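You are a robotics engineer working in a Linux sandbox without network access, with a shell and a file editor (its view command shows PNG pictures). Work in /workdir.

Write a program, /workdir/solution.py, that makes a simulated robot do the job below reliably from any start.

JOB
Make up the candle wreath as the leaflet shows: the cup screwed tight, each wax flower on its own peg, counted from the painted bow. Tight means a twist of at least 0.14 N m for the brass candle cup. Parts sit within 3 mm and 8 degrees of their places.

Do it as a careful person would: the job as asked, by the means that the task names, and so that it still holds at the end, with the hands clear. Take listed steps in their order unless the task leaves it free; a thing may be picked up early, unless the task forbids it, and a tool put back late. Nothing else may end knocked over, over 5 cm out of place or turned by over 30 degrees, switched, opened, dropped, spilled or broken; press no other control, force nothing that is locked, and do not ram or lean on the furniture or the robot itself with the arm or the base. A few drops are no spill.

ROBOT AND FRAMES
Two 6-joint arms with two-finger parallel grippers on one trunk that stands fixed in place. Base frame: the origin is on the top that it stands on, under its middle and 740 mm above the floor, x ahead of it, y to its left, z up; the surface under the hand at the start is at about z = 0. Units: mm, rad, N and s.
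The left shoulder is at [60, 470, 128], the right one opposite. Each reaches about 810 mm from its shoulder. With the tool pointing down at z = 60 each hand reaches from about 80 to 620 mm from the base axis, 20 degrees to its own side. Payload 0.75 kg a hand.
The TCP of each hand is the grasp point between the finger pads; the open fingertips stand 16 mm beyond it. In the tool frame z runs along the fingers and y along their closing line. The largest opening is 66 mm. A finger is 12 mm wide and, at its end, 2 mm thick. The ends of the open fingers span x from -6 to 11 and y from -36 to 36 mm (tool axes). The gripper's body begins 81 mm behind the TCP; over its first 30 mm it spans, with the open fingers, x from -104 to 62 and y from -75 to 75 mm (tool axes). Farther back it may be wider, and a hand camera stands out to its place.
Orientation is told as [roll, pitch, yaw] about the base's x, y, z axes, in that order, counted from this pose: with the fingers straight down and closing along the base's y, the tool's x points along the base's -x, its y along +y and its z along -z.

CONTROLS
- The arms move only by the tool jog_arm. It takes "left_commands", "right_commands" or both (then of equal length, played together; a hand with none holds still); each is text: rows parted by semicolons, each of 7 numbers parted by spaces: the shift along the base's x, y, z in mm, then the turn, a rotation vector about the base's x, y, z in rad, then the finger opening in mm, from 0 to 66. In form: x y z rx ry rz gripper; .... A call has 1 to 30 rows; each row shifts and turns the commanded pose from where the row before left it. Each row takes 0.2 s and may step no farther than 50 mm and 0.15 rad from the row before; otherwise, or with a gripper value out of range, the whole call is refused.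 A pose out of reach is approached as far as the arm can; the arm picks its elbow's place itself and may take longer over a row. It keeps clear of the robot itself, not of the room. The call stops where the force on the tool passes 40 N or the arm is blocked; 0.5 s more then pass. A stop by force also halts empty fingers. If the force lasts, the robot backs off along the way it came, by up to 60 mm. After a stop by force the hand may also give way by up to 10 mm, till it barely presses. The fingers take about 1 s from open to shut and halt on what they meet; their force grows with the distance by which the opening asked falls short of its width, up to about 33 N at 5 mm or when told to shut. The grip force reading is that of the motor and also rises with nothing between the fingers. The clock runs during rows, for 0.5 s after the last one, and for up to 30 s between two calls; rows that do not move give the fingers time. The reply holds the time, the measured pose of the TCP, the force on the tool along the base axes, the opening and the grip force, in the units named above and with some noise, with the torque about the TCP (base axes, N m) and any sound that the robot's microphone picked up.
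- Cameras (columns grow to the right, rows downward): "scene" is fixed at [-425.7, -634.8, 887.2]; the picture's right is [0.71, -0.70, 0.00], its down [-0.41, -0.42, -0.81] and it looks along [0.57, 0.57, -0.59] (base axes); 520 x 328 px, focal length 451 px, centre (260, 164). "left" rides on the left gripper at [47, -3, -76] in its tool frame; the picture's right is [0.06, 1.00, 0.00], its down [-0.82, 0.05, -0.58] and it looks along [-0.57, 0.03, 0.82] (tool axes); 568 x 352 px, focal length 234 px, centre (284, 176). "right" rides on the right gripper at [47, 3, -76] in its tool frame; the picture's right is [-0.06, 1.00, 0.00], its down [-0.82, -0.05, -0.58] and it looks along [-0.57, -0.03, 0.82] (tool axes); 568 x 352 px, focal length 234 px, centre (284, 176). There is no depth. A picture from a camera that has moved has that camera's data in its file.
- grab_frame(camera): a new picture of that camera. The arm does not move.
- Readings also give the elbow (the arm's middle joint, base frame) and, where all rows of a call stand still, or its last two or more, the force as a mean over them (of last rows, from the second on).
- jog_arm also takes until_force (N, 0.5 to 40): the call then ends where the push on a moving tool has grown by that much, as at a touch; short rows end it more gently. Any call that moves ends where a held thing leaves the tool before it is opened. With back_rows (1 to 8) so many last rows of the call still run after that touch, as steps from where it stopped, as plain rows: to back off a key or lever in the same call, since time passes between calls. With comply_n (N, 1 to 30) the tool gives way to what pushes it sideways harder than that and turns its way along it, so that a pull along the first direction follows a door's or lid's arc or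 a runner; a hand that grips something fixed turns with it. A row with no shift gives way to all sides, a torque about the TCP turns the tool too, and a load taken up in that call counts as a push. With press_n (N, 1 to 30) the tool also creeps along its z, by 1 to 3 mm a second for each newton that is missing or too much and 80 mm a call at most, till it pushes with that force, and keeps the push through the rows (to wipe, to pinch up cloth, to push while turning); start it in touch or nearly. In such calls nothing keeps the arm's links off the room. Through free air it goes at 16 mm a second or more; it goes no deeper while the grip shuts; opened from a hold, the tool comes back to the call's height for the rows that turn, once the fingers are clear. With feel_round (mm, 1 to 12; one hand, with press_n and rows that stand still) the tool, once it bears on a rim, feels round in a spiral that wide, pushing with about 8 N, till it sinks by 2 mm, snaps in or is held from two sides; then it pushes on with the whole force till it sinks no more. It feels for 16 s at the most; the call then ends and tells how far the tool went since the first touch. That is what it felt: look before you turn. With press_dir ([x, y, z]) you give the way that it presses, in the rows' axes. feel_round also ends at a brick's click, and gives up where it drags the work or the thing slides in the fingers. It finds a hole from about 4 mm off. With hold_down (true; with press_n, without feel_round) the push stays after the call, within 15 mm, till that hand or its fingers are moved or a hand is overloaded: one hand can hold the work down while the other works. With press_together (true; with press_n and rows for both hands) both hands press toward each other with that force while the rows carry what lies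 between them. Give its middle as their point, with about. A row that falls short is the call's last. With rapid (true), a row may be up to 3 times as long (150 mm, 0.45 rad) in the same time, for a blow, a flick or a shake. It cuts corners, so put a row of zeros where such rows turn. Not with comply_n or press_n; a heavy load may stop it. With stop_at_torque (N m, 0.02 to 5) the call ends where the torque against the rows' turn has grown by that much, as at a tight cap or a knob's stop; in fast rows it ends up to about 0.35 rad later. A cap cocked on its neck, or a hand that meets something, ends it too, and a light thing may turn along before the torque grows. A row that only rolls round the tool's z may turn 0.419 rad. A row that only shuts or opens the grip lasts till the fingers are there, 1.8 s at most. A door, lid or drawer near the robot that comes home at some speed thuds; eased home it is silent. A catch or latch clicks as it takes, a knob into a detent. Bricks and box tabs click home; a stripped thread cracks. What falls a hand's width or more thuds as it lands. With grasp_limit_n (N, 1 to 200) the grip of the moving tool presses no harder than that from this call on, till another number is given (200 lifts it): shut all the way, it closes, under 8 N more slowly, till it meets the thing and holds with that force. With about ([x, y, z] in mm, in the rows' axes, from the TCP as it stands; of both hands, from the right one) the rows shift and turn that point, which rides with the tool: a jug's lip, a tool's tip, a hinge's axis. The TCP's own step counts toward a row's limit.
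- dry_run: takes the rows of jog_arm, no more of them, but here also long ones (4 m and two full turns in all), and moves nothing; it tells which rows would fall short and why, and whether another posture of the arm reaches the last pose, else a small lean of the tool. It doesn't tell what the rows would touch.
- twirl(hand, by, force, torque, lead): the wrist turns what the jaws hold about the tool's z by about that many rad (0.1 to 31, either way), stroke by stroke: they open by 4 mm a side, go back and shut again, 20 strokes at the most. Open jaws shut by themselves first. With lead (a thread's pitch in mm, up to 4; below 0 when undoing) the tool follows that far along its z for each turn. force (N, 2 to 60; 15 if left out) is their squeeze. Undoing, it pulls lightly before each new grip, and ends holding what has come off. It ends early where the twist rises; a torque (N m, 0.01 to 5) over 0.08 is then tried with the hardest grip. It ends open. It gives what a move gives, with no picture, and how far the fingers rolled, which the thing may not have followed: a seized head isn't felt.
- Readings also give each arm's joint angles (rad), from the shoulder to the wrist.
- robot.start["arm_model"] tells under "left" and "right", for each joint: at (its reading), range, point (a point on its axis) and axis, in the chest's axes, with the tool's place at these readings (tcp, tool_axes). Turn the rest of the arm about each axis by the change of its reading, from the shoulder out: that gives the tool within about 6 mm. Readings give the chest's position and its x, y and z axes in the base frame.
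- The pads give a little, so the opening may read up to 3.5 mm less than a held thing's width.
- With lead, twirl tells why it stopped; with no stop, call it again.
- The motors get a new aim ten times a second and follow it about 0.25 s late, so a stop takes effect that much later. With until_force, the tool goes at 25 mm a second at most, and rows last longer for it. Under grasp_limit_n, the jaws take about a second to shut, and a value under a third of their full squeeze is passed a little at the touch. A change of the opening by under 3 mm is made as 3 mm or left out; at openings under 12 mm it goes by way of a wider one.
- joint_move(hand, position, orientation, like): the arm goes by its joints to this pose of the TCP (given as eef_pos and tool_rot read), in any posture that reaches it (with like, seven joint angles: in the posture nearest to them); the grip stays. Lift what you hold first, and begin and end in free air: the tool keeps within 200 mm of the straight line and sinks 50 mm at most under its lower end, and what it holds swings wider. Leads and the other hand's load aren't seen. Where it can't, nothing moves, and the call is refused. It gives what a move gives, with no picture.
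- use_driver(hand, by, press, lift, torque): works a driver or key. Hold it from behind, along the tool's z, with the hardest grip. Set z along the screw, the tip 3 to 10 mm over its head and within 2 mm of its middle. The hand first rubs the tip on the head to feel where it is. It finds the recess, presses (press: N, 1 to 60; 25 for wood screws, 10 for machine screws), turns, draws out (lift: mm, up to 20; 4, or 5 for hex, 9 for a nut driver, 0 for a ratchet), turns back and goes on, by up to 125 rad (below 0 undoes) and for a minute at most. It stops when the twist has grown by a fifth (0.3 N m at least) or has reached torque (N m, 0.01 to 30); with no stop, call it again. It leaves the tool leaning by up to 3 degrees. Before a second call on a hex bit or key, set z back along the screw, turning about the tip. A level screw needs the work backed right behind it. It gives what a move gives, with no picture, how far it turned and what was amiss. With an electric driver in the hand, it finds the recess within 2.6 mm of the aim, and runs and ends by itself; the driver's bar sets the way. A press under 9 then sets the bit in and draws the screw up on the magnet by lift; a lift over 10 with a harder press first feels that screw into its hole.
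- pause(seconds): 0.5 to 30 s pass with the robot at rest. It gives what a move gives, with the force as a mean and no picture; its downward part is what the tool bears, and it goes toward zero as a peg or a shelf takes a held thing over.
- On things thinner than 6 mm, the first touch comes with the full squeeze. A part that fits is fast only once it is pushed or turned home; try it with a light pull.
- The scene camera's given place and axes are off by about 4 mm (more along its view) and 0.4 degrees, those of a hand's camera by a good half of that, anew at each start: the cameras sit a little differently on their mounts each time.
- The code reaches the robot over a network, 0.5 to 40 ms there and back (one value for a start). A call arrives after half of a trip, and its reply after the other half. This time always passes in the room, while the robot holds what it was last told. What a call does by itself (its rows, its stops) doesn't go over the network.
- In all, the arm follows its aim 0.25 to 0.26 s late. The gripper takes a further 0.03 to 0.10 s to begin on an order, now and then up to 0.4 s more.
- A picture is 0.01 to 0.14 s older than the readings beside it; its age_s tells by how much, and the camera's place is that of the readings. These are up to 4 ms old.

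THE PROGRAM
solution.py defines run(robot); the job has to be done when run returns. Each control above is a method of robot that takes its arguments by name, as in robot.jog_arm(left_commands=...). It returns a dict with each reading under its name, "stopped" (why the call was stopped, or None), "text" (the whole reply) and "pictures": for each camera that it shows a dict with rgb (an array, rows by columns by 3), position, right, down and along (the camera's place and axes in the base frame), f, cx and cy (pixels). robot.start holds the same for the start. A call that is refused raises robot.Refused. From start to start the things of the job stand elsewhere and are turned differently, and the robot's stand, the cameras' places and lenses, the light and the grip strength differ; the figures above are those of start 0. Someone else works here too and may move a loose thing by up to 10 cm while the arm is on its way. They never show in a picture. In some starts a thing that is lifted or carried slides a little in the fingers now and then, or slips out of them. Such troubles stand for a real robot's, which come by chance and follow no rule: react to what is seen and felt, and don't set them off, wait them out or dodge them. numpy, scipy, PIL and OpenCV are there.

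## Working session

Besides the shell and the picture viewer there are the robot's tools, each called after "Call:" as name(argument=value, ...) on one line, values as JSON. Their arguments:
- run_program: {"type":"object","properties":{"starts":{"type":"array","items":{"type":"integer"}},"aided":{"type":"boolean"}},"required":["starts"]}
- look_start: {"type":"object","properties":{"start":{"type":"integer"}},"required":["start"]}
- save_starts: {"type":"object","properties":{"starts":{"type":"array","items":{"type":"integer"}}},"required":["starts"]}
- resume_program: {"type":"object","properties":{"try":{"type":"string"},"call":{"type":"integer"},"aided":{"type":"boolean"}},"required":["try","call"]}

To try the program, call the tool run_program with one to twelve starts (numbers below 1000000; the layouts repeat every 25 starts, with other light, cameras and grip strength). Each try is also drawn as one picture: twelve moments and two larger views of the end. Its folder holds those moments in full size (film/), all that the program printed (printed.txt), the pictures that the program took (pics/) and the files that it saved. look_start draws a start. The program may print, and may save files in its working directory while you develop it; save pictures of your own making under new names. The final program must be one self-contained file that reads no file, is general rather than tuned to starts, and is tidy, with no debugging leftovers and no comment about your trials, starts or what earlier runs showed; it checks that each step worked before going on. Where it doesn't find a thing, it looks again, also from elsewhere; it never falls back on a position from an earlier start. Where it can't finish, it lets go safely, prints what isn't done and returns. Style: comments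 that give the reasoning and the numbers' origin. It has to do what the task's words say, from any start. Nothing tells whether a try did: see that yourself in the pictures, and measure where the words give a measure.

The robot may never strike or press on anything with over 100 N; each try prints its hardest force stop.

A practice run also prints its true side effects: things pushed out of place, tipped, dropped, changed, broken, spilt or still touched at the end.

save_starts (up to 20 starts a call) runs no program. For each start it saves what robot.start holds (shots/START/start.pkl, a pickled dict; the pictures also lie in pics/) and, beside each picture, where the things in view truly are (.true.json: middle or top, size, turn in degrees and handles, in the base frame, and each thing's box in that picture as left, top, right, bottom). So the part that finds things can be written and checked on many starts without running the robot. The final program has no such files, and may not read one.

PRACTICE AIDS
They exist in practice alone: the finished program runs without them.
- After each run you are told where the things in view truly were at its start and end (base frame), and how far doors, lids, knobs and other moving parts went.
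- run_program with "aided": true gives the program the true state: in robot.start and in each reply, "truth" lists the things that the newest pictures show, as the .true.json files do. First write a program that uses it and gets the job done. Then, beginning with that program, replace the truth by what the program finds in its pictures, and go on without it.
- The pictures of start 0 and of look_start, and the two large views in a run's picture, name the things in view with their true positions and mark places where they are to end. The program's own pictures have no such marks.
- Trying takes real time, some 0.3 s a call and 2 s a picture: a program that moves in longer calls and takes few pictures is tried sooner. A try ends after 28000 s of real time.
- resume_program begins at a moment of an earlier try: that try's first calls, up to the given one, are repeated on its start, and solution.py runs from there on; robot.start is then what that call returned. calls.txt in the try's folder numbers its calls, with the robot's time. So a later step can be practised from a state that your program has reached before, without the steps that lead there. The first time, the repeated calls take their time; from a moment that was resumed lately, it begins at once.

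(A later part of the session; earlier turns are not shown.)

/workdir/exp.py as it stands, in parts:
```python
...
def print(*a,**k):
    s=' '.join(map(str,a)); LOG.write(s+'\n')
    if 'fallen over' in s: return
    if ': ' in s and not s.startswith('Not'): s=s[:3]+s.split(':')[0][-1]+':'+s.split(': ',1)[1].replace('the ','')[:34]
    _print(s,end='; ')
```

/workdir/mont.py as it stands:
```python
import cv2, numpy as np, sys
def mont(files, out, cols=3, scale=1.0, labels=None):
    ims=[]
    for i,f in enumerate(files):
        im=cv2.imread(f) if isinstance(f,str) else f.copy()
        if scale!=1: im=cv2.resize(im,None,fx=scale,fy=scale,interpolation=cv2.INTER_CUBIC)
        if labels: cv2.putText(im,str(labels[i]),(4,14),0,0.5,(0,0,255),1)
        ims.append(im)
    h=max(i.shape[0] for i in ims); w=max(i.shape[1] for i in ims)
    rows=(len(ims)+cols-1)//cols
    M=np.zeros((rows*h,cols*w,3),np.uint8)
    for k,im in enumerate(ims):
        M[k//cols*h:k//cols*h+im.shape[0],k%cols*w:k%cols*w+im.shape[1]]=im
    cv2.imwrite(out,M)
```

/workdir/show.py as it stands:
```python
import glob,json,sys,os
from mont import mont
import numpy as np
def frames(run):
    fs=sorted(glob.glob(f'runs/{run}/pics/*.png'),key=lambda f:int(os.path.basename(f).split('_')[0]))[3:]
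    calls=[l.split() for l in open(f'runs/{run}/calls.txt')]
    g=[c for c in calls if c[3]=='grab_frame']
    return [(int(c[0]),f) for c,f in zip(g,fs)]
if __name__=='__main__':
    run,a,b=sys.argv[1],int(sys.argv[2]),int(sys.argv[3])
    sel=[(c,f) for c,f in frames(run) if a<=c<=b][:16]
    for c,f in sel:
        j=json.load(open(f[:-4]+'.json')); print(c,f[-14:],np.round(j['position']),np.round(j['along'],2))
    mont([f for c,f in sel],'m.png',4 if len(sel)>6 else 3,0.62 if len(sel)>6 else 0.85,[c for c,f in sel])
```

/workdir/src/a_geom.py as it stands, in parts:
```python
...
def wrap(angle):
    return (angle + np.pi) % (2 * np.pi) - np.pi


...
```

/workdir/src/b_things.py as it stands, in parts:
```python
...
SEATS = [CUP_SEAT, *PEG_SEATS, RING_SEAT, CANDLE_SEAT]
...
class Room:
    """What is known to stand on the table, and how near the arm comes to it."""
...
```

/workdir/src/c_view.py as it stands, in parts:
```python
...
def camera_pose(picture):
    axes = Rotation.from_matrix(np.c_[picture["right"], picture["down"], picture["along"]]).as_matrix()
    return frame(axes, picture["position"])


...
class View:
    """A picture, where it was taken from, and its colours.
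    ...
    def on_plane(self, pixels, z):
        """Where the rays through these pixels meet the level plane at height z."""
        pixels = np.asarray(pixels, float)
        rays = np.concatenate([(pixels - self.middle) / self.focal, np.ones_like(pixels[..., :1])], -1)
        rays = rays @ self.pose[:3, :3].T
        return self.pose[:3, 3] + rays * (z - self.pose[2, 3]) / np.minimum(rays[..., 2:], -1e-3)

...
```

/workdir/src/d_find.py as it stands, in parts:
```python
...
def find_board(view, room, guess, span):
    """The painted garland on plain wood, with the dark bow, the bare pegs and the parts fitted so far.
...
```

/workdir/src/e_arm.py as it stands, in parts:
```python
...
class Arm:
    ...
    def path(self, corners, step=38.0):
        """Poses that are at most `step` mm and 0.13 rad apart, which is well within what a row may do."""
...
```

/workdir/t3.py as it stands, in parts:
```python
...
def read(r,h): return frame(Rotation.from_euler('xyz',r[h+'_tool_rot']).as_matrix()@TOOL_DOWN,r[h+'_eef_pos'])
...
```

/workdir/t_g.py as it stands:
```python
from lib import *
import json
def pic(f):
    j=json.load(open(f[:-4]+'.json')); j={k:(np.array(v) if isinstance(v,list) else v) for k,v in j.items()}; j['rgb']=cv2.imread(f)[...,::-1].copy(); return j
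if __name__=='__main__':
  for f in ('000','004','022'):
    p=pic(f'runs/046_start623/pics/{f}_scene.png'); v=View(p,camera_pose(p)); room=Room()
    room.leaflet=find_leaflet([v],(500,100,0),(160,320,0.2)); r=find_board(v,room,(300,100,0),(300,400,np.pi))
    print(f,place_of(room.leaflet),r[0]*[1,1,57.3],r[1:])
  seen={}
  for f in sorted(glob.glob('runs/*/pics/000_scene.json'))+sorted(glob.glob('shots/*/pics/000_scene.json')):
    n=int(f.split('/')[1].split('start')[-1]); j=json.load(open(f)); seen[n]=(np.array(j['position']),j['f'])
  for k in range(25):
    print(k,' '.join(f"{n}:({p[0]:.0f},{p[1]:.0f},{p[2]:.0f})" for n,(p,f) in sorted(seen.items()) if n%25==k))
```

Call:
run_program(starts=[738,4], aided=true)

```text
start 738: the program ran to its end; ended at 734 s after 444 calls; force stops 0; side effects: none; picture: runs/057_start738/film.png
truly, at the start (base frame, mm): wreath board middle [357.0, 23.0, 15.0], turned -9.0 degrees; wreath rose middle [273.0, 348.0, 20.0], turned -110.0 degrees; wreath succulent middle [146.0, -12.0, 15.0], turned 40.0 degrees; wreath peony middle [472.0, -335.0, 16.0], turned -78.0 degrees; wreath daisy middle [186.0, 133.0, 10.0], turned 157.0 degrees; wreath succulent middle [305.0, 269.0, 15.0], turned -104.0 degrees; wreath rose middle [376.0, -264.0, 20.0], turned -94.0 degrees; wreath blossom middle [439.0, 258.0, 12.0], turned -150.0 degrees; wreath peony middle [373.0, 364.0, 16.0], turned 111.0 degrees; pillar candle middle [274.0, -310.0, 39.0], turned -25.0 degrees; china drip ring middle [136.0, 263.0, 6.0], turned -51.0 degrees; candle wreath leaflet middle [601.0, 2.0, 133.0], turned -89.0 degrees; tall upright middle [415.0, -587.0, 107.0], turned -90.0 degrees; short upright middle [365.0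, -587.0, 65.0], turned -90.0 degrees
truly, at the end (base frame, mm): wreath board middle [358.0, 25.0, 15.0], turned -10.0 degrees; wreath rose middle [273.0, 348.0, 20.0], turned -110.0 degrees; wreath succulent middle [146.0, -12.0, 15.0], turned 40.0 degrees; wreath peony middle [472.0, -335.0, 16.0], turned -78.0 degrees; wreath daisy middle [186.0, 133.0, 10.0], turned 157.0 degrees; wreath succulent middle [305.0, 269.0, 15.0], turned -104.0 degrees; wreath rose middle [376.0, -264.0, 20.0], turned -94.0 degrees; wreath blossom middle [439.0, 258.0, 12.0], turned -150.0 degrees; wreath succulent middle [158.0, -185.0, 15.0], turned -2.0 degrees; pillar candle middle [358.0, 25.0, 73.0], turned -142.0 degrees; china drip ring middle [358.0, 26.0, 52.0], turned -131.0 degrees; brass candle cup middle [358.0, 25.0, 33.0], turned -118.0 degrees; tall upright middle [415.0, -587.0, 107.0], turned -90.0 degrees; short upright middle [365.0, -587.0, 65.0], turned -90.0 degrees; tall upright middle [415.0, -643.0, 107.0], turned -90.0 degrees; header sign middle [240.0, -600.0, 31.0], turned -90.0 degrees
cup on the stud: the cup isn't where it was
ring far off
drip ring on the cup: the left hand didn't get where it was sent
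candle in the cup: not on its seat: drip ring on the cup
drip ring on the cup: the drip ring has fallen over
ring 4 off
fake slide
candle in the cup: the candle has slid in the fingers
The wreath is made up.

start 4: the program ran to its end; ended at 745 s after 468 calls; force stops 0; side effects: none; picture: runs/057_start4/film.png
truly, at the start (base frame, mm): wreath board middle [175.0, 37.0, 15.0], turned -85.0 degrees; wreath rose middle [357.0, 421.0, 20.0], turned -21.0 degrees; wreath succulent middle [148.0, -192.0, 15.0], turned 169.0 degrees; wreath peony middle [372.0, -46.0, 16.0], turned 119.0 degrees; wreath daisy middle [127.0, 323.0, 10.0], turned 46.0 degrees; wreath succulent middle [253.0, 381.0, 15.0], turned 156.0 degrees; wreath rose middle [341.0, -216.0, 20.0], turned -22.0 degrees; wreath blossom middle [381.0, 210.0, 12.0], turned -34.0 degrees; wreath succulent middle [95.0, -121.0, 15.0], turned 71.0 degrees; wreath peony middle [99.0, 231.0, 16.0], turned 57.0 degrees; pillar candle middle [408.0, -267.0, 39.0], turned 65.0 degrees; china drip ring middle [236.0, 253.0, 6.0], turned 91.0 degrees; brass candle cup middle [425.0, -174.0, 13.0], turned 165.0 degrees; candle wreath leaflet middle [531.0, 133.0, 133.0], turned -87.0 degrees; tall upright middle [365.0, -537.0, 107.0], turned -90.0 degrees; short upright middle [315.0, -537.0, 65.0], turned -90.0 degrees
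truly, at the end (base frame, mm): wreath board middle [176.0, 39.0, 15.0], turned -85.0 degrees; wreath rose middle [357.0, 421.0, 20.0], turned -21.0 degrees; wreath succulent middle [148.0, -192.0, 15.0], turned 169.0 degrees; wreath peony middle [372.0, -46.0, 16.0], turned 119.0 degrees; wreath daisy middle [127.0, 323.0, 10.0], turned 46.0 degrees; wreath succulent middle [253.0, 381.0, 15.0], turned 156.0 degrees; wreath rose middle [341.0, -216.0, 20.0], turned -22.0 degrees; wreath blossom middle [381.0, 210.0, 12.0], turned -34.0 degrees; wreath succulent middle [95.0, -121.0, 15.0], turned 71.0 degrees; wreath peony middle [99.0, 231.0, 16.0], turned 57.0 degrees; pillar candle middle [176.0, 39.0, 73.0], turned 23.0 degrees; china drip ring middle [177.0, 39.0, 52.0], turned 143.0 degrees; brass candle cup middle [176.0, 39.0, 33.0], turned -6.0 degrees; tall upright middle [365.0, -537.0, 107.0], turned -90.0 degrees; short upright middle [315.0, -537.0, 65.0], turned -90.0 degrees; tall upright middle [365.0, -593.0, 107.0], turned -90.0 degrees
cup on the stud: stopped in row 7 (right hand): the held thing left the tool; the commanded pose is now the measured one
ring far off
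drip ring on the cup: not on its seat: drip ring on the cup
drip ring on the cup: the drip ring has fallen over
ring 4 off
fake slide
candle in the cup: the candle has slid in the fingers
The wreath is made up.
```

```bash
cd /workdir; for r in runs/057_*; do grep '^T' $r/log.txt | cut -c1-150; done
```

```text
T 401 settle 27.32 est [300.43 -74.86  27.32] | candle [ 119. -114.] z 0.0 tilt 0 ring [ 3.  3. 19.] tilt 0
T 445 settle 12.49 est [186.05  42.25  47.49] | candle [3. 3.] z 46.0 tilt 1 ring [ 3.  3. 19.] tilt 0
T 464 settle 1.04 est [182.87  40.03  36.04] | candle [0. 1.] z 34.0 tilt 1 ring [ 1.  0. 19.] tilt 0
T 386 settle 22.52 est [125.29  75.23  22.52] | candle [-232.   52.] z 0.0 tilt 2 ring [ 0.  3. 19.] tilt 0
T 440 settle -0.69 est [359.35  23.36  34.31] | candle [-1.  0.] z 34.0 tilt 1 ring [ 0.  1. 19.] tilt 0
```

```bash
cd /workdir; cat > t_turn.py <<'E'
from t_g import *
from show import frames
import sys
for r in sorted(glob.glob(sys.argv[1])):
    run=os.path.basename(r); F=[(c,f) for c,f in frames(run) if 'scene' not in f]; out=[]
    for (c,f),fit in ((F[2],[]),(F[-1],SEATS)):
        p=pic(f); v=View(p,camera_pose(p)); room=Room(); room.fitted=list(fit); v.free[np.float32(v.light)<-1.2]=0
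        m=v.on_plane(v.middle,20); out.append(find_board(v,room,(m[0],m[1],0),(64,64,np.pi)))
    print(run[9:],f"{np.degrees(wrap(out[1][0][2]-out[0][0][2])):.0f}({min(out[0][1],out[1][1]):.1f})",end=' ',flush=True)
E
(python3 t_turn.py 'runs/04[56]_*' > a.txt &  python3 t_turn.py 'runs/054_*' > b.txt; wait); cat a.txt b.txt; echo; grep -n -B3 -A3 '   # ' runs/057_start738/log.txt | grep -v 'torque grew' | cut -c1-200 | tail -22
```

```text
600 -2(0.8) 601 -3(0.8) 602 1(0.5) 603 -1(0.7) 604 8(0.4) 605 174(0.5) 606 -2(0.8) 607 -3(0.6) 608 1(0.8) 609 -3(0.6) 610 -0(0.7) 611 98(0.2) 612 -179(0.6) 613 168(0.5) 614 0(0.8) 615 179(0.6) 616 -1(0.5) 617 -178(0.8) 618 -6(0.7) 619 2(0.7) 620 -2(0.6) 621 1(0.7) 622 -180(0.5) 623 -7(0.3) 702 -1(0.4) 708 1(0.8) 735 179(0.5) 737 180(0.6) 738 7(0.2) 746 0(0.8) 748 -1(0.8) 750 -1(0.6) 762 1(0.8) 777 6(0.4) 781 -93(0.3) 788 176(0.5) 
94-      j 1 - asked [0. 0. 0.] got [-1.   0.2  0.3] z 44.3 dq [ 2 -3  5  0 -2 -6] F [3 6 0] w 44.8
95-      j18 6 asked [0. 0. 0.] got [ 3.6  3.2 -3.2] z 41.1 dq [  -2  -23   55   -1  -76 2599] F [ 4  4 12] w 43.6
96-      j18 6 asked [0. 0. 0.] got [ 0.9 -2.5 -0.7] z 40.4 dq [  -2   -5   12   -6   -4 1084] F [ 3  4 14] w 43.6
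98-      j18 6 asked [0. 0. 0.] got [-0.7 -1.8 -0.3] z 40.1 dq [ -1  -1   3   1   7 853] F [1 4 3] w 43.6
99-      j 1 - asked [0. 0. 0.] got [ 0. -0.  0.] z 40.1 dq [  0   2  -3  -1   3 -16] F [-4 -6 -1] w 65.6
100-      j 3 - asked [ 1.9  0.4 37. ] got [ 1.2 -1.3 36.5] z 76.6 dq [  -6    5 -132    9  141  -11] F [ -7 -11  -3] w 65.6
--
116-      j 1 3 asked [-0.8  0.3  0. ] got [-0.7  0.  -0.5] z 46.4 dq [-1 -1  3 -1 -2  0] F [ 1 -2  2] w 66.0
117-      j 1 3 asked [-0.3  0.3  0. ] got [-0.5  0.5 -2.3] z 44.1 dq [ 0  2  5 -1 -4  0] F [ 2 -3  2] w 66.0
118-      j 1 - asked [0. 0. 0.] got [-0.1  0.  -0.1] z 44.0 dq [ 1  1 -1 -2  1 -1] F [-5  5  2] w 45.2
120-      j18 6 asked [0. 0. 0.] got [-0.  0.  0.] z 44.0 dq [ 0 -1  2 -1 -3 34] F [-1  4 -2] w 45.2
121-      j 1 - asked [0. 0. 0.] got [-0.1  0.2 -0. ] z 43.9 dq [  0   2  -3   0   5 -22] F [-1  2  0] w 66.0
122-      j 3 - asked [-0.6 -1.7 36.5] got [ 0.8  0.7 24.1] z 68.1 dq [ -1 -10 -63   7  86  -5] F [ 1  0 -5] w 66.0
--
185-      j 6 3 asked [0. 0. 0.] got [ 0.8 -0.9 -0.3] z 46.8 dq [ 2  1  1 -5 -6  1] F [ 4 -3  7] w 56.0
186-      j 1 - asked [0. 0. 0.] got [-0.3 -0.3 -0.1] z 65.5 dq [ 0 -1  2 -2 -2  1] F [-1  0  2] w 66.0
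187-      j12 - asked [-10.8 -50.4 160. ] got [ -9.8 -54.  141.5] z 207.0 dq [  -84  -161  -154    23   -51 -1023] F [ 1 -1 -4] w 66.0
188:   # 238 jog_arm 423.3 None ['left hand out of reach, approached as far as the arm can: row 20 (row 20: joint 5 at its end (1 is at the shoulder); short by 11.0 mm and 0.07 rad)']
189:   # 239 jog_arm 424.2 None ['left hand out of reach, approached as far as the arm can: row 2 (row 2: joint 5 at its end (1 is at the shoulder); short by 4.0 mm and 0.122 rad)']
190-      j38 - asked [21.5 63.7  1.8] got [-17.2  69.3  22.9] z 229.9 dq [ -29  270 -635  217  803 2276] F [-2  2  0] w 66.0
191-      j 4 - asked [-50.6  40.3 -17.2] got [-47.2  41.4 -21.3] z 208.6 dq [ -41 -410  803   24 -352  239] F [  8 -10   4] w 66.0
192-      j 9 - asked [-56.6 -39.1 -27.6] got [-59.8 -38.2 -28.8] z 179.8 dq [-168  -78  211   24 -256 -816] F [  6 -11   2] w 66.0
```

```bash
cd /workdir; cat src/*.py > solution.py; awk 'length>120{print FILENAME": "FNR": "length}' src/*.py; python3 -c "import ast;ast.parse(open('solution.py').read())"; python3 -m pyflakes solution.py 2>&1 | head; cp solution.py old/final_d.py; cp -r src old/src_058
```

```text
python3.13: No module named pyflakes
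```

Call:
run_program(starts=[800,801,802,803,804,805,806,807,808,809,810,813])

```text
start 800: the program ran to its end; ended at 1129 s after 773 calls; force stops 0; side effects: none; picture: runs/058_start800/film.png
truly, at the start (base frame, mm): wreath board middle [354.0, 106.0, 15.0], turned -179.0 degrees; wreath rose middle [205.0, 11.0, 20.0], turned -162.0 degrees; wreath succulent middle [291.0, -203.0, 15.0], turned 44.0 degrees; wreath peony middle [296.0, -44.0, 16.0], turned 154.0 degrees; wreath daisy middle [210.0, 518.0, 10.0], turned -37.0 degrees; wreath succulent middle [418.0, 292.0, 15.0], turned 100.0 degrees; wreath rose middle [332.0, -272.0, 20.0], turned -70.0 degrees; wreath blossom middle [358.0, 291.0, 12.0], turned 71.0 degrees; wreath succulent middle [188.0, -96.0, 15.0], turned -13.0 degrees; wreath peony middle [358.0, 421.0, 16.0], turned 23.0 degrees; pillar candle middle [379.0, -194.0, 39.0], turned 146.0 degrees; china drip ring middle [532.0, 320.0, 6.0], turned -78.0 degrees; brass candle cup middle [174.0, 176.0, 13.0], turned -23.0 degrees; candle wreath leaflet middle [579.0, 53.0, 133.0], turned -91.0 degrees
truly, at the end (base frame, mm): wreath board middle [355.0, 105.0, 15.0], turned -180.0 degrees; wreath rose middle [400.0, 43.0, 40.0], turned -54.0 degrees; wreath succulent middle [281.0, 127.0, 35.0], turned 99.0 degrees; wreath peony middle [282.0, 80.0, 36.0], turned 159.0 degrees; wreath daisy middle [310.0, 42.0, 30.0], turned -103.0 degrees; wreath succulent middle [355.0, 28.0, 35.0], turned 135.0 degrees; wreath rose middle [307.0, 165.0, 40.0], turned -35.0 degrees; wreath blossom middle [427.0, 80.0, 32.0], turned -25.0 degrees; wreath succulent middle [428.0, 127.0, 35.0], turned 175.0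 degrees; wreath peony middle [402.0, 166.0, 36.0], turned -9.0 degrees; pillar candle middle [355.0, 106.0, 73.0], turned -175.0 degrees; china drip ring middle [354.0, 105.0, 52.0], turned 134.0 degrees; tall upright middle [415.0, -487.0, 107.0], turned -90.0 degrees; short upright middle [365.0, -487.0, 65.0], turned -90.0 degrees; short upright middle [365.0, -543.0, 65.0], turned -90.0 degrees; header sign middle [240.0, -500.0, 31.0], turned -90.0 degrees
The wreath is made up.

start 801: the program ran to its end; ended at 1094 s after 760 calls; force stops 0; side effects: none; picture: runs/058_start801/film.png
truly, at the start (base frame, mm): wreath board middle [272.0, 52.0, 15.0], turned -98.0 degrees; wreath rose middle [320.0, 316.0, 20.0], turned 145.0 degrees; wreath succulent middle [34.0, -188.0, 15.0], turned -150.0 degrees; wreath peony middle [345.0, -358.0, 16.0], turned 94.0 degrees; wreath daisy middle [356.0, 226.0, 10.0], turned 39.0 degrees; wreath succulent middle [277.0, 414.0, 15.0], turned -156.0 degrees; wreath rose middle [260.0, -200.0, 20.0], turned 79.0 degrees; wreath succulent middle [114.0, 83.0, 15.0], turned 107.0 degrees; wreath peony middle [236.0, 253.0, 16.0], turned 69.0 degrees; pillar candle middle [167.0, -127.0, 39.0], turned -8.0 degrees; china drip ring middle [423.0, 435.0, 6.0], turned 177.0 degrees; brass candle cup middle [343.0, -131.0, 13.0], turned 13.0 degrees; candle wreath leaflet middle [529.0, 135.0, 133.0], turned -97.0 degrees; tall upright middle [365.0, -537.0, 107.0], turned -90.0 degrees; short upright middle [315.0, -537.0, 65.0], turned -90.0 degrees; tall upright middle [365.0, -593.0, 107.0], turned -90.0 degrees
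truly, at the end (base frame, mm): wreath board middle [273.0, 55.0, 15.0], turned -103.0 degrees; wreath rose middle [344.0, 84.0, 40.0], turned 122.0 degrees; wreath succulent middle [269.0, 132.0, 35.0], turned -89.0 degrees; wreath peony middle [280.0, -22.0, 36.0], turned 133.0 degrees; wreath daisy middle [324.0, -2.0, 30.0], turned 109.0 degrees; wreath succulent middle [235.0, -11.0, 35.0], turned -171.0 degrees; wreath rose middle [202.0, 23.0, 40.0], turned 139.0 degrees; wreath blossom middle [314.0, 121.0, 32.0], turned -18.0 degrees; wreath succulent middle [347.0, 37.0, 35.0], turned 68.0 degrees; wreath peony middle [225.0, 115.0, 36.0], turned 55.0 degrees; pillar candle middle [273.0, 55.0, 73.0], turned -161.0 degrees; china drip ring middle [274.0, 55.0, 52.0], turned 120.0 degrees; brass candle cup middle [273.0, 55.0, 33.0], turned 179.0 degrees; tall upright middle [365.0, -537.0, 107.0], turned -90.0 degrees; short upright middle [315.0, -537.0, 65.0], turned -90.0 degrees; tall upright middle [365.0, -593.0, 107.0], turned -90.0 degrees
succulent on peg 8: the succulent isn't where it was
The wreath is made up.

start 802: the program ran to its end; ended at 1171 s after 813 calls; force stops 0; side effects: none; picture: runs/058_start802/film.png
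truly, at the start (base frame, mm): wreath board middle [298.0, 253.0, 15.0], turned -2.0 degrees; wreath rose middle [449.0, 496.0, 20.0], turned -128.0 degrees; wreath succulent middle [508.0, -5.0, 15.0], turned 29.0 degrees; wreath peony middle [363.0, -139.0, 16.0], turned -25.0 degrees; wreath daisy middle [470.0, 425.0, 10.0], turned -6.0 degrees; wreath succulent middle [154.0, 625.0, 15.0], turned -98.0 degrees; wreath rose middle [295.0, 2.0, 20.0], turned 37.0 degrees; wreath blossom middle [306.0, 654.0, 12.0], turned 172.0 degrees; wreath succulent middle [470.0, 126.0, 15.0], turned -167.0 degrees; wreath peony middle [243.0, 486.0, 16.0], turned 163.0 degrees; pillar candle middle [234.0, -73.0, 39.0], turned 45.0 degrees; china drip ring middle [380.0, 595.0, 6.0], turned 74.0 degrees; brass candle cup middle [195.0, 27.0, 13.0], turned -27.0 degrees; tall upright middle [465.0, -393.0, 107.0], turned -90.0 degrees; short upright middle [415.0, -393.0, 65.0], turned -90.0 degrees; tall upright middle [465.0, -337.0, 107.0], turned -90.0 degrees
truly, at the end (base frame, mm): wreath board middle [299.0, 254.0, 15.0], turned -2.0 degrees; wreath rose middle [344.0, 191.0, 40.0], turned -175.0 degrees; wreath succulent middle [302.0, 331.0, 35.0], turned 85.0 degrees; wreath peony middle [249.0, 195.0, 36.0], turned 37.0 degrees; wreath daisy middle [346.0, 315.0, 30.0], turned -28.0 degrees; wreath succulent middle [371.0, 229.0, 35.0], turned 99.0 degrees; wreath rose middle [256.0, 318.0, 40.0], turned 79.0 degrees; wreath blossom middle [227.0, 281.0, 32.0], turned 75.0 degrees; wreath succulent middle [224.0, 234.0, 35.0], turned 104.0 degrees; wreath peony middle [372.0, 276.0, 36.0], turned 98.0 degrees; pillar candle middle [299.0, 253.0, 73.0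], turned -137.0 degrees; china drip ring middle [299.0, 253.0, 52.0], turned 11.0 degrees; brass candle cup middle [299.0, 254.0, 33.0], turned 157.0 degrees; tall upright middle [465.0, -393.0, 107.0], turned -90.0 degrees; short upright middle [415.0, -393.0, 65.0], turned -90.0 degrees; header sign middle [290.0, -350.0, 31.0], turned -90.0 degrees
The wreath is made up.

start 803: the program ran to its end; ended at 1140 s after 780 calls; force stops 0; side effects: none; picture: runs/058_start803/film.png
truly, at the start (base frame, mm): wreath board middle [406.0, 179.0, 15.0], turned -82.0 degrees; wreath rose middle [463.0, 348.0, 20.0], turned 32.0 degrees; wreath succulent middle [365.0, -196.0, 15.0], turned 57.0 degrees; wreath peony middle [251.0, -120.0, 16.0], turned 38.0 degrees; wreath daisy middle [221.0, 383.0, 10.0], turned -179.0 degrees; wreath succulent middle [362.0, 355.0, 15.0], turned -26.0 degrees; wreath rose middle [414.0, -18.0, 20.0], turned -142.0 degrees; wreath blossom middle [361.0, 516.0, 12.0], turned -54.0 degrees; wreath succulent middle [259.0, -27.0, 15.0], turned -24.0 degrees; wreath peony middle [205.0, 183.0, 16.0], turned 153.0 degrees; pillar candle middle [243.0, -234.0, 39.0], turned 179.0 degrees; china drip ring middle [566.0, 411.0, 6.0], turned -155.0 degrees; brass candle cup middle [124.0, 70.0, 13.0], turned 24.0 degrees; candle wreath leaflet middle [661.0, 103.0, 133.0], turned -92.0 degrees; tall upright middle [465.0, -437.0, 107.0], turned -90.0 degrees; short upright middle [415.0, -437.0, 65.0], turned -90.0 degrees
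truly, at the end (base frame, mm): wreath board middle [406.0, 179.0, 15.0], turned -82.0 degrees; wreath rose middle [462.0, 231.0, 40.0], turned 18.0 degrees; wreath succulent middle [375.0, 249.0, 35.0], turned 150.0 degrees; wreath peony middle [339.0, 217.0, 36.0], turned 107.0 degrees; wreath daisy middle [475.0, 143.0, 30.0], turned -127.0 degrees; wreath succulent middle [483.0, 190.0, 35.0], turned -64.0 degrees; wreath rose middle [353.0, 123.0, 40.0], turned -137.0 degrees; wreath blossom middle [421.0, 254.0, 32.0], turned -93.0 degrees; wreath succulent middle [395.0, 102.0, 35.0], turned -42.0 degrees; wreath peony middle [442.0, 111.0, 36.0], turned -129.0 degrees; pillar candle middle [407.0, 178.0, 73.0], turned -104.0 degrees; china drip ring middle [407.0, 178.0, 52.0], turned 172.0 degrees; tall upright middle [465.0, -437.0, 107.0], turned -90.0 degrees; header sign middle [290.0, -450.0, 31.0], turned -90.0 degrees; short upright middle [415.0, -437.0, 65.0], turned -90.0 degrees; tall upright middle [465.0, -493.0, 107.0], turned -90.0 degrees
cup on the stud: the cup has slid in the fingers
The wreath is made up.

start 804: the program ran to its end; ended at 1095 s after 752 calls; force stops 0; side effects: none; picture: runs/058_start804/film.png
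truly, at the start (base frame, mm): wreath board middle [175.0, 37.0, 15.0], turned -85.0 degrees; wreath rose middle [357.0, 421.0, 20.0], turned -21.0 degrees; wreath succulent middle [148.0, -192.0, 15.0], turned 169.0 degrees; wreath peony middle [372.0, -46.0, 16.0], turned 119.0 degrees; wreath daisy middle [127.0, 323.0, 10.0], turned 46.0 degrees; wreath succulent middle [253.0, 381.0, 15.0], turned 156.0 degrees; wreath rose middle [341.0, -216.0, 20.0], turned -22.0 degrees; wreath blossom middle [381.0, 210.0, 12.0], turned -34.0 degrees; wreath succulent middle [95.0, -121.0, 15.0], turned 71.0 degrees; wreath peony middle [99.0, 231.0, 16.0], turned 57.0 degrees; pillar candle middle [408.0, -267.0, 39.0], turned 65.0 degrees; china drip ring middle [236.0, 253.0, 6.0], turned 91.0 degrees; brass candle cup middle [425.0, -174.0, 13.0], turned 165.0 degrees; candle wreath leaflet middle [531.0, 133.0, 133.0], turned -87.0 degrees; tall upright middle [365.0, -537.0, 107.0], turned -90.0 degrees
truly, at the end (base frame, mm): wreath board middle [176.0, 39.0, 15.0], turned -85.0 degrees; wreath rose middle [119.0, -13.0, 40.0], turned -96.0 degrees; wreath succulent middle [148.0, 111.0, 35.0], turned -176.0 degrees; wreath peony middle [207.0, -31.0, 36.0], turned 80.0 degrees; wreath daisy middle [242.0, 0.0, 30.0], turned 129.0 degrees; wreath succulent middle [252.0, 46.0, 35.0], turned 103.0 degrees; wreath rose middle [235.0, 89.0, 40.0], turned 63.0 degrees; wreath blossom middle [195.0, 114.0, 32.0], turned -19.0 degrees; wreath succulent middle [160.0, -36.0, 35.0], turned 155.0 degrees; wreath peony middle [111.0, 81.0, 36.0], turned 56.0 degrees; pillar candle middle [176.0, 39.0, 73.0], turned 19.0 degrees; china drip ring middle [176.0, 38.0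, 52.0], turned 67.0 degrees; brass candle cup middle [176.0, 39.0, 33.0], turned 28.0 degrees; tall upright middle [365.0, -537.0, 107.0], turned -90.0 degrees; short upright middle [315.0, -537.0, 65.0], turned -90.0 degrees; tall upright middle [365.0, -593.0, 107.0], turned -90.0 degrees
The wreath is made up.

start 805: the program ran to its end; ended at 923 s after 643 calls; force stops 0; side effects: none; picture: runs/058_start805/film.png
truly, at the start (base frame, mm): wreath board middle [333.0, 35.0, 15.0], turned -93.0 degrees; wreath rose middle [329.0, 224.0, 20.0], turned -42.0 degrees; wreath succulent middle [484.0, -8.0, 15.0], turned -100.0 degrees; wreath peony middle [417.0, -238.0, 16.0], turned 5.0 degrees; wreath daisy middle [566.0, 352.0, 10.0], turned -66.0 degrees; wreath succulent middle [156.0, 301.0, 15.0], turned 11.0 degrees; wreath rose middle [66.0, -75.0, 20.0], turned 163.0 degrees; wreath blossom middle [485.0, 126.0, 12.0], turned -50.0 degrees; wreath succulent middle [353.0, -158.0, 15.0], turned 15.0 degrees; wreath peony middle [253.0, 201.0, 16.0], turned -169.0 degrees; pillar candle middle [444.0, -167.0, 39.0], turned 9.0 degrees; china drip ring middle [302.0, 346.0, 6.0], turned 81.0 degrees; brass candle cup middle [456.0, -334.0, 13.0], turned -51.0 degrees; candle wreath leaflet middle [647.0, 61.0, 133.0], turned -90.0 degrees; tall upright middle [465.0, -537.0, 107.0], turned -90.0 degrees; short upright middle [415.0, -537.0, 65.0], turned -90.0 degrees
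truly, at the end (base frame, mm): wreath board middle [336.0, 39.0, 15.0], turned -112.0 degrees; wreath rose middle [410.0, 56.0, 40.0], turned -54.0 degrees; wreath succulent middle [343.0, 115.0, 35.0], turned -74.0 degrees; wreath peony middle [332.0, -38.0, 36.0], turned -5.0 degrees; wreath daisy middle [377.0, -26.0, 30.0], turned -64.0 degrees; wreath succulent middle [288.0, -22.0, 35.0], turned -99.0 degrees; wreath rose middle [262.0, 18.0, 40.0], turned 106.0 degrees; wreath blossom middle [386.0, 97.0, 32.0], turned -151.0 degrees; wreath succulent middle [407.0, 10.0, 35.0], turned 22.0 degrees; wreath peony middle [297.0, 105.0, 36.0], turned -138.0 degrees; pillar candle middle [335.0, 39.0, 73.0], turned -42.0 degrees; china drip ring middle [335.0, 38.0, 52.0], turned 9.0 degrees; brass candle cup middle [336.0, 39.0, 33.0], turned 121.0 degrees; tall upright middle [465.0, -537.0, 107.0], turned -90.0 degrees; short upright middle [415.0, -537.0, 65.0], turned -90.0 degrees; header sign middle [290.0, -550.0, 31.0], turned -90.0 degrees
cup on the stud: the right hand didn't get where it was sent
The wreath is made up.

start 806: the program ran to its end; ended at 1041 s after 722 calls; force stops 0; side effects: none; picture: runs/058_start806/film.png
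truly, at the start (base frame, mm): wreath board middle [277.0, -28.0, 15.0], turned 79.0 degrees; wreath rose middle [40.0, 136.0, 20.0], turned -56.0 degrees; wreath succulent middle [286.0, -397.0, 15.0], turned -113.0 degrees; wreath peony middle [41.0, -255.0, 16.0], turned 158.0 degrees; wreath daisy middle [226.0, 310.0, 10.0], turned -94.0 degrees; wreath succulent middle [135.0, 280.0, 15.0], turned -66.0 degrees; wreath rose middle [444.0, -70.0, 20.0], turned -71.0 degrees; wreath blossom middle [214.0, 206.0, 12.0], turned 116.0 degrees; wreath succulent middle [439.0, -207.0, 15.0], turned -112.0 degrees; wreath peony middle [435.0, 344.0, 16.0], turned -122.0 degrees; pillar candle middle [336.0, -255.0, 39.0], turned -165.0 degrees; china drip ring middle [344.0, 212.0, 6.0], turned 85.0 degrees; brass candle cup middle [127.0, -224.0, 13.0], turned -170.0 degrees; candle wreath leaflet middle [590.0, -33.0, 133.0], turned -91.0 degrees; tall upright middle [415.0, -587.0, 107.0], turned -90.0 degrees; short upright middle [365.0, -587.0, 65.0], turned -90.0 degrees
truly, at the end (base frame, mm): wreath board middle [277.0, -29.0, 15.0], turned 79.0 degrees; wreath rose middle [346.0, 5.0, 40.0], turned 65.0 degrees; wreath succulent middle [313.0, 39.0, 35.0], turned 166.0 degrees; wreath peony middle [327.0, -87.0, 36.0], turned 116.0 degrees; wreath daisy middle [225.0, 27.0, 30.0], turned -150.0 degrees; wreath succulent middle [284.0, -106.0, 35.0], turned -92.0 degrees; wreath rose middle [206.0, -61.0, 40.0], turned 42.0 degrees; wreath blossom middle [238.0, -96.0, 32.0], turned -41.0 degrees; wreath succulent middle [202.0, -14.0, 35.0], turned -73.0 degrees; wreath peony middle [267.0, 47.0, 36.0], turned -104.0 degrees; pillar candle middle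 [277.0, -29.0, 73.0], turned -139.0 degrees; china drip ring middle [278.0, -29.0, 52.0], turned 61.0 degrees; brass candle cup middle [277.0, -29.0, 33.0], turned -26.0 degrees; tall upright middle [415.0, -587.0, 107.0], turned -90.0 degrees; short upright middle [365.0, -587.0, 65.0], turned -90.0 degrees; tall upright middle [415.0, -643.0, 107.0], turned -90.0 degrees
The wreath is made up.

start 807: the program ran to its end; ended at 1021 s after 706 calls; force stops 0; side effects: none; picture: runs/058_start807/film.png
truly, at the start (base frame, mm): wreath board middle [308.0, 8.0, 15.0], turned -88.0 degrees; wreath rose middle [147.0, 35.0, 20.0], turned -126.0 degrees; wreath succulent middle [348.0, -237.0, 15.0], turned 86.0 degrees; wreath peony middle [247.0, -161.0, 16.0], turned 34.0 degrees; wreath daisy middle [235.0, 215.0, 10.0], turned -41.0 degrees; wreath succulent middle [352.0, 160.0, 15.0], turned 49.0 degrees; wreath rose middle [77.0, -158.0, 20.0], turned 20.0 degrees; wreath blossom middle [107.0, 115.0, 12.0], turned -2.0 degrees; wreath succulent middle [208.0, -268.0, 15.0], turned 149.0 degrees; wreath peony middle [127.0, 310.0, 16.0], turned -68.0 degrees; pillar candle middle [464.0, 51.0, 39.0], turned -28.0 degrees; china drip ring middle [510.0, 382.0, 6.0], turned 122.0 degrees; brass candle cup middle [464.0, -291.0, 13.0], turned -164.0 degrees; candle wreath leaflet middle [607.0, -40.0, 133.0], turned -89.0 degrees; tall upright middle [415.0, -587.0, 107.0], turned -90.0 degrees; short upright middle [365.0, -587.0, 65.0], turned -90.0 degrees
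truly, at the end (base frame, mm): wreath board middle [309.0, 10.0, 15.0], turned -89.0 degrees; wreath rose middle [371.0, 56.0, 40.0], turned -155.0 degrees; wreath succulent middle [285.0, 83.0, 35.0], turned -96.0 degrees; wreath peony middle [247.0, 56.0, 36.0], turned 80.0 degrees; wreath daisy middle [373.0, -34.0, 30.0], turned 112.0 degrees; wreath succulent middle [386.0, 11.0, 35.0], turned 172.0 degrees; wreath rose middle [250.0, -39.0, 40.0], turned -1.0 degrees; wreath blossom middle [332.0, 83.0, 32.0], turned 24.0 degrees; wreath succulent middle [289.0, -65.0, 35.0], turned -142.0 degrees; wreath peony middle [336.0, -62.0, 36.0], turned -81.0 degrees; pillar candle middle [309.0, 10.0, 73.0], turned -162.0 degrees; china drip ring middle [309.0, 10.0, 52.0], turned 145.0 degrees; tall upright middle [415.0, -587.0, 107.0], turned -90.0 degrees; short upright middle [365.0, -587.0, 65.0], turned -90.0 degrees; tall upright middle [415.0, -643.0, 107.0], turned -90.0 degrees; header sign middle [240.0, -600.0, 31.0], turned -90.0 degrees
peony on peg 3: the peony isn't where it was
The wreath is made up.

start 808: the program ran to its end; ended at 1190 s after 844 calls; force stops 0; side effects: none; picture: runs/058_start808/film.png
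truly, at the start (base frame, mm): wreath board middle [310.0, 110.0, 15.0], turned -90.0 degrees; wreath rose middle [377.0, 488.0, 20.0], turned 87.0 degrees; wreath succulent middle [277.0, -57.0, 15.0], turned -109.0 degrees; wreath peony middle [456.0, -141.0, 16.0], turned 179.0 degrees; wreath daisy middle [215.0, 303.0, 10.0], turned 32.0 degrees; wreath succulent middle [68.0, 122.0, 15.0], turned 127.0 degrees; wreath rose middle [180.0, -256.0, 20.0], turned 87.0 degrees; wreath blossom middle [340.0, 283.0, 12.0], turned -129.0 degrees; wreath succulent middle [187.0, -195.0, 15.0], turned -106.0 degrees; wreath peony middle [165.0, -2.0, 16.0], turned 89.0 degrees; pillar candle middle [451.0, 67.0, 39.0], turned 83.0 degrees; china drip ring middle [461.0, 458.0, 6.0], turned 83.0 degrees; brass candle cup middle [365.0, -80.0, 13.0], turned 99.0 degrees; candle wreath leaflet middle [593.0, 135.0, 133.0], turned -90.0 degrees; tall upright middle [415.0, -487.0, 107.0], turned -90.0 degrees; short upright middle [365.0, -487.0, 65.0], turned -90.0 degrees
truly, at the end (base frame, mm): wreath board middle [310.0, 109.0, 15.0], turned -90.0 degrees; wreath rose middle [250.0, 62.0, 40.0], turned 17.0 degrees; wreath succulent middle [387.0, 109.0, 35.0], turned 81.0 degrees; wreath peony middle [249.0, 156.0, 36.0], turned -138.0 degrees; wreath daisy middle [373.0, 64.0, 30.0], turned -42.0 degrees; wreath succulent middle [288.0, 35.0, 35.0], turned -174.0 degrees; wreath rose middle [373.0, 154.0, 40.0], turned 144.0 degrees; wreath blossom middle [335.0, 182.0, 32.0], turned -143.0 degrees; wreath succulent middle [288.0, 183.0, 35.0], turned 10.0 degrees; wreath peony middle [336.0, 36.0, 36.0], turned 143.0 degrees; pillar candle middle [310.0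, 109.0, 73.0], turned -167.0 degrees; china drip ring middle [311.0, 109.0, 52.0], turned 19.0 degrees; tall upright middle [415.0, -487.0, 107.0], turned -90.0 degrees; short upright middle [365.0, -487.0, 65.0], turned -90.0 degrees; short upright middle [365.0, -543.0, 65.0], turned -90.0 degrees; header sign middle [240.0, -500.0, 31.0], turned -90.0 degrees
candle in the cup: the candle isn't where it was
The wreath is made up.

start 809: the program ran to its end; ended at 958 s after 647 calls; force stops 0; side effects: none; picture: runs/058_start809/film.png
truly, at the start (base frame, mm): wreath board middle [351.0, 56.0, 15.0], turned -148.0 degrees; wreath rose middle [407.0, 261.0, 20.0], turned 60.0 degrees; wreath succulent middle [316.0, -171.0, 15.0], turned -105.0 degrees; wreath peony middle [413.0, -211.0, 16.0], turned -172.0 degrees; wreath daisy middle [499.0, 357.0, 10.0], turned 11.0 degrees; wreath succulent middle [266.0, 285.0, 15.0], turned 170.0 degrees; wreath rose middle [237.0, -202.0, 20.0], turned -28.0 degrees; wreath blossom middle [507.0, 253.0, 12.0], turned 23.0 degrees; wreath succulent middle [151.0, -132.0, 15.0], turned 126.0 degrees; pillar candle middle [527.0, -237.0, 39.0], turned 56.0 degrees; china drip ring middle [418.0, 468.0, 6.0], turned -91.0 degrees; brass candle cup middle [161.0, -22.0, 13.0], turned -73.0 degrees; candle wreath leaflet middle [658.0, 48.0, 133.0], turned -92.0 degrees
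truly, at the end (base frame, mm): wreath board middle [352.0, 55.0, 15.0], turned -148.0 degrees; wreath rose middle [423.0, 25.0, 40.0], turned -104.0 degrees; wreath succulent middle [393.0, -10.0, 35.0], turned -113.0 degrees; wreath peony middle [304.0, -4.0, 36.0], turned 163.0 degrees; wreath daisy middle [347.0, -22.0, 30.0], turned -171.0 degrees; wreath succulent middle [403.0, 112.0, 35.0], turned 165.0 degrees; wreath rose middle [280.0, 82.0, 40.0], turned 23.0 degrees; wreath blossom middle [428.0, 72.0, 32.0], turned -15.0 degrees; wreath succulent middle [278.0, 35.0, 35.0], turned 21.0 degrees; wreath peony middle [361.0, 131.0, 36.0], turned 24.0 degrees; pillar candle middle [353.0, 55.0, 73.0], turned -156.0 degrees; china drip ring middle [353.0, 55.0, 52.0], turned -111.0 degrees; brass candle cup middle [352.0, 55.0, 33.0], turned 108.0 degrees; tall upright middle [465.0, -537.0, 107.0], turned -90.0 degrees; short upright middle [415.0, -537.0, 65.0], turned -90.0 degrees; header sign middle [290.0, -550.0, 31.0], turned -90.0 degrees
The wreath is made up.

start 810: the program ran to its end; ended at 1153 s after 785 calls; force stops 0; side effects: none; picture: runs/058_start810/film.png
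truly, at the start (base frame, mm): wreath board middle [366.0, 72.0, 15.0], turned -97.0 degrees; wreath rose middle [381.0, 253.0, 20.0], turned -167.0 degrees; wreath succulent middle [221.0, -89.0, 15.0], turned 36.0 degrees; wreath peony middle [327.0, -144.0, 16.0], turned 80.0 degrees; wreath daisy middle [290.0, 329.0, 10.0], turned 24.0 degrees; wreath succulent middle [589.0, 272.0, 15.0], turned -23.0 degrees; wreath rose middle [289.0, -210.0, 20.0], turned 116.0 degrees; wreath blossom middle [507.0, 224.0, 12.0], turned -86.0 degrees; wreath succulent middle [432.0, -198.0, 15.0], turned -89.0 degrees; wreath peony middle [381.0, 479.0, 16.0], turned -179.0 degrees; pillar candle middle [459.0, -269.0, 39.0], turned -48.0 degrees; china drip ring middle [433.0, 368.0, 6.0], turned 11.0 degrees; brass candle cup middle [132.0, -9.0, 13.0], turned 126.0 degrees; candle wreath leaflet middle [653.0, -3.0, 133.0], turned -91.0 degrees
truly, at the end (base frame, mm): wreath board middle [367.0, 70.0, 15.0], turned -97.0 degrees; wreath rose middle [435.0, 107.0, 40.0], turned 118.0 degrees; wreath succulent middle [337.0, 0.0, 35.0], turned -61.0 degrees; wreath peony middle [383.0, -5.0, 36.0], turned -144.0 degrees; wreath daisy middle [424.0, 18.0, 30.0], turned -145.0 degrees; wreath succulent middle [443.0, 61.0, 35.0], turned -49.0 degrees; wreath rose middle [301.0, 31.0, 40.0], turned 40.0 degrees; wreath blossom middle [402.0, 139.0, 32.0], turned -72.0 degrees; wreath succulent middle [355.0, 146.0, 35.0], turned -42.0 degrees; wreath peony middle [313.0, 125.0, 36.0], turned 165.0 degrees; pillar candle middle [367.0, 70.0, 73.0], turned 100.0 degrees; china drip ring middle [367.0, 70.0, 52.0], turned 21.0 degrees; tall upright middle [465.0, -537.0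, 107.0], turned -90.0 degrees; header sign middle [290.0, -550.0, 31.0], turned -90.0 degrees; tall upright middle [465.0, -593.0, 107.0], turned -90.0 degrees; short upright middle [415.0, -593.0, 65.0], turned -90.0 degrees
peony on peg 9: the peony isn't where it was
The wreath is made up.

start 813: the program ran to its end; ended at 1067 s after 737 calls; force stops 0; side effects: none; picture: runs/058_start813/film.png
truly, at the start (base frame, mm): wreath board middle [357.0, 23.0, 15.0], turned -9.0 degrees; wreath rose middle [273.0, 348.0, 20.0], turned -110.0 degrees; wreath succulent middle [146.0, -12.0, 15.0], turned 40.0 degrees; wreath peony middle [472.0, -335.0, 16.0], turned -78.0 degrees; wreath daisy middle [186.0, 133.0, 10.0], turned 157.0 degrees; wreath succulent middle [305.0, 269.0, 15.0], turned -104.0 degrees; wreath rose middle [376.0, -264.0, 20.0], turned -94.0 degrees; wreath blossom middle [439.0, 258.0, 12.0], turned -150.0 degrees; wreath succulent middle [158.0, -185.0, 15.0], turned -2.0 degrees; wreath peony middle [373.0, 364.0, 16.0], turned 111.0 degrees; pillar candle middle [274.0, -310.0, 39.0], turned -25.0 degrees; china drip ring middle [136.0, 263.0, 6.0], turned -51.0 degrees; brass candle cup middle [217.0, -150.0, 13.0], turned 94.0 degrees; candle wreath leaflet middle [601.0, 2.0, 133.0], turned -89.0 degrees; tall upright middle [415.0, -587.0, 107.0], turned -90.0 degrees; short upright middle [365.0, -587.0, 65.0], turned -90.0 degrees
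truly, at the end (base frame, mm): wreath board middle [358.0, 22.0, 15.0], turned -10.0 degrees; wreath rose middle [324.0, 91.0, 40.0], turned -67.0 degrees; wreath succulent middle [427.0, -12.0, 35.0], turned -137.0 degrees; wreath peony middle [301.0, -30.0, 36.0], turned -22.0 degrees; wreath daisy middle [412.0, 76.0, 30.0], turned -180.0 degrees; wreath succulent middle [281.0, 13.0, 35.0], turned -130.0 degrees; wreath rose middle [394.0, -46.0, 40.0], turned -75.0 degrees; wreath blossom middle [290.0, 58.0, 32.0], turned 179.0 degrees; wreath succulent middle [370.0, 98.0, 35.0], turned 39.0 degrees; wreath peony middle [434.0, 34.0, 36.0], turned -131.0 degrees; pillar candle middle [357.0, 21.0, 73.0], turned -152.0 degrees; china drip ring middle [357.0, 21.0, 52.0], turned 57.0 degrees; brass candle cup middle [358.0, 22.0, 33.0], turned -71.0 degrees; tall upright middle [415.0, -587.0, 107.0], turned -90.0 degrees; short upright middle [365.0, -587.0, 65.0], turned -90.0 degrees; tall upright middle [415.0, -643.0, 107.0], turned -90.0 degrees
cup on the stud: the cup isn't where it was
The wreath is made up.
```

```bash
cd /workdir; cat chk.py; python3 chk.py <<'E'
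800 355 105 -180 400 43 281 127 282 80 310 42 355 28 307 165 427 80 428 127 402 166 355 106 354 105
801 273 55 -103 344 84 269 132 280 -22 324 -2 235 -11 202 23 314 121 347 37 225 115 273 55 274 55
802 299 254 -2 344 191 302 331 249 195 346 315 371 229 256 318 227 281 224 234 372 276 299 253 299 253
803 406 179 -82 462 231 375 249 339 217 475 143 483 190 353 123 421 254 395 102 442 111 407 178 407 178
804 176 39 -85 119 -13 148 111 207 -31 242 0 252 46 235 89 195 114 160 -36 111 81 176 39 176 38
805 336 39 -112 410 56 343 115 332 -38 377 -26 288 -22 262 18 386 97 407 10 297 105 335 39 335 38
806 277 -29 79 346 5 313 39 327 -87 225 27 284 -106 206 -61 238 -96 202 -14 267 47 277 -29 278 -29
807 309 10 -89 371 56 285 83 247 56 373 -34 386 11 250 -39 332 83 289 -65 336 -62 309 10 309 10
808 310 109 -90 250 62 387 109 249 156 373 64 288 35 373 154 335 182 288 183 336 36 310 109 311 109
809 352 55 -148 423 25 393 -10 304 -4 347 -22 403 112 280 82 428 72 278 35 361 131 353 55 353 55
810 367 70 -97 435 107 337 0 383 -5 424 18 443 61 301 31 402 139 355 146 313 125 367 70 367 70
813 358 22 -10 324 91 427 -12 301 -30 412 76 281 13 394 -46 290 58 370 98 434 34 357 21 357 21
E
sed -n 30,110p runs/058_start805/calls.txt | awk '{printf "%s:%.0f:%s ", $1,$2,substr($4,1,2)}'
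```

```text
import sys,numpy as np
order='RSPDSRBSP'; kinds='RSPDSRBSP'
for line in sys.stdin:
    v=line.split()
    if not v: continue
    n=v[0]; v=np.array(v[1:],float); b=v[:2]; yaw=v[2]; F=v[3:21].reshape(9,2); rest=v[21:].reshape(-1,2)
    a=np.radians(yaw-90+38+35.5*np.arange(9)); P=b+77.1*np.c_[np.cos(a),np.sin(a)]
    d=[min(np.hypot(*(F[i]-P[k])) for i in range(9) if kinds[i]==order[k]) for k in range(9)]
    print(n,'flowers %.1f'%max(d),'middle %.1f'%max(np.hypot(*(rest-b).T)))
800 flowers 0.9 middle 1.0
801 flowers 1.3 middle 1.0
802 flowers 1.2 middle 1.0
803 flowers 1.2 middle 1.4
804 flowers 0.9 middle 1.0
805 flowers 1.4 middle 1.4
806 flowers 1.1 middle 1.0
807 flowers 1.0 middle 0.0
808 flowers 0.9 middle 1.0
809 flowers 1.2 middle 1.0
810 flowers 1.2 middle 0.0
813 flowers 1.5 middle 1.4
30:71:jo 31:71:gr 32:75:jo 33:76:jo 34:78:jo 35:78:gr 36:80:jo 37:80:gr 38:82:jo 39:83:jo 40:85:jo 41:85:gr 42:87:jo 43:87:gr 44:88:jo 45:89:jo 46:91:jo 47:92:jo 48:93:jo 49:95:jo 50:96:jo 51:97:jo 52:99:jo 53:100:jo 54:101:jo 55:101:jo 56:102:jo 57:103:jo 58:103:gr 59:105:jo 60:105:gr 61:111:jo 62:114:jo 63:114:gr 64:116:jo 65:117:jo 66:118:jo 67:120:jo 68:120:jo 69:121:jo 70:123:jo 71:124:jo 72:129:jo 73:133:jo 74:134:jo 75:135:jo 76:141:jo 77:144:jo 78:144:gr 79:145:jo 80:147:jo 81:148:jo 82:149:jo 83:150:jo 84:151:jo 85:151:jo 86:152:jo 87:153:jo 88:154:jo 89:155:jo 90:159:jo 91:164:jo 92:165:jo 93:166:jo 94:172:jo 95:175:jo 96:175:gr 97:176:jo 98:178:jo 99:179:jo 100:180:jo 101:181:jo 102:182:jo 103:182:jo 104:184:jo 105:190:jo 106:194:jo 107:195:jo 108:196:jo 109:203:jo 110:206:jo 
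```

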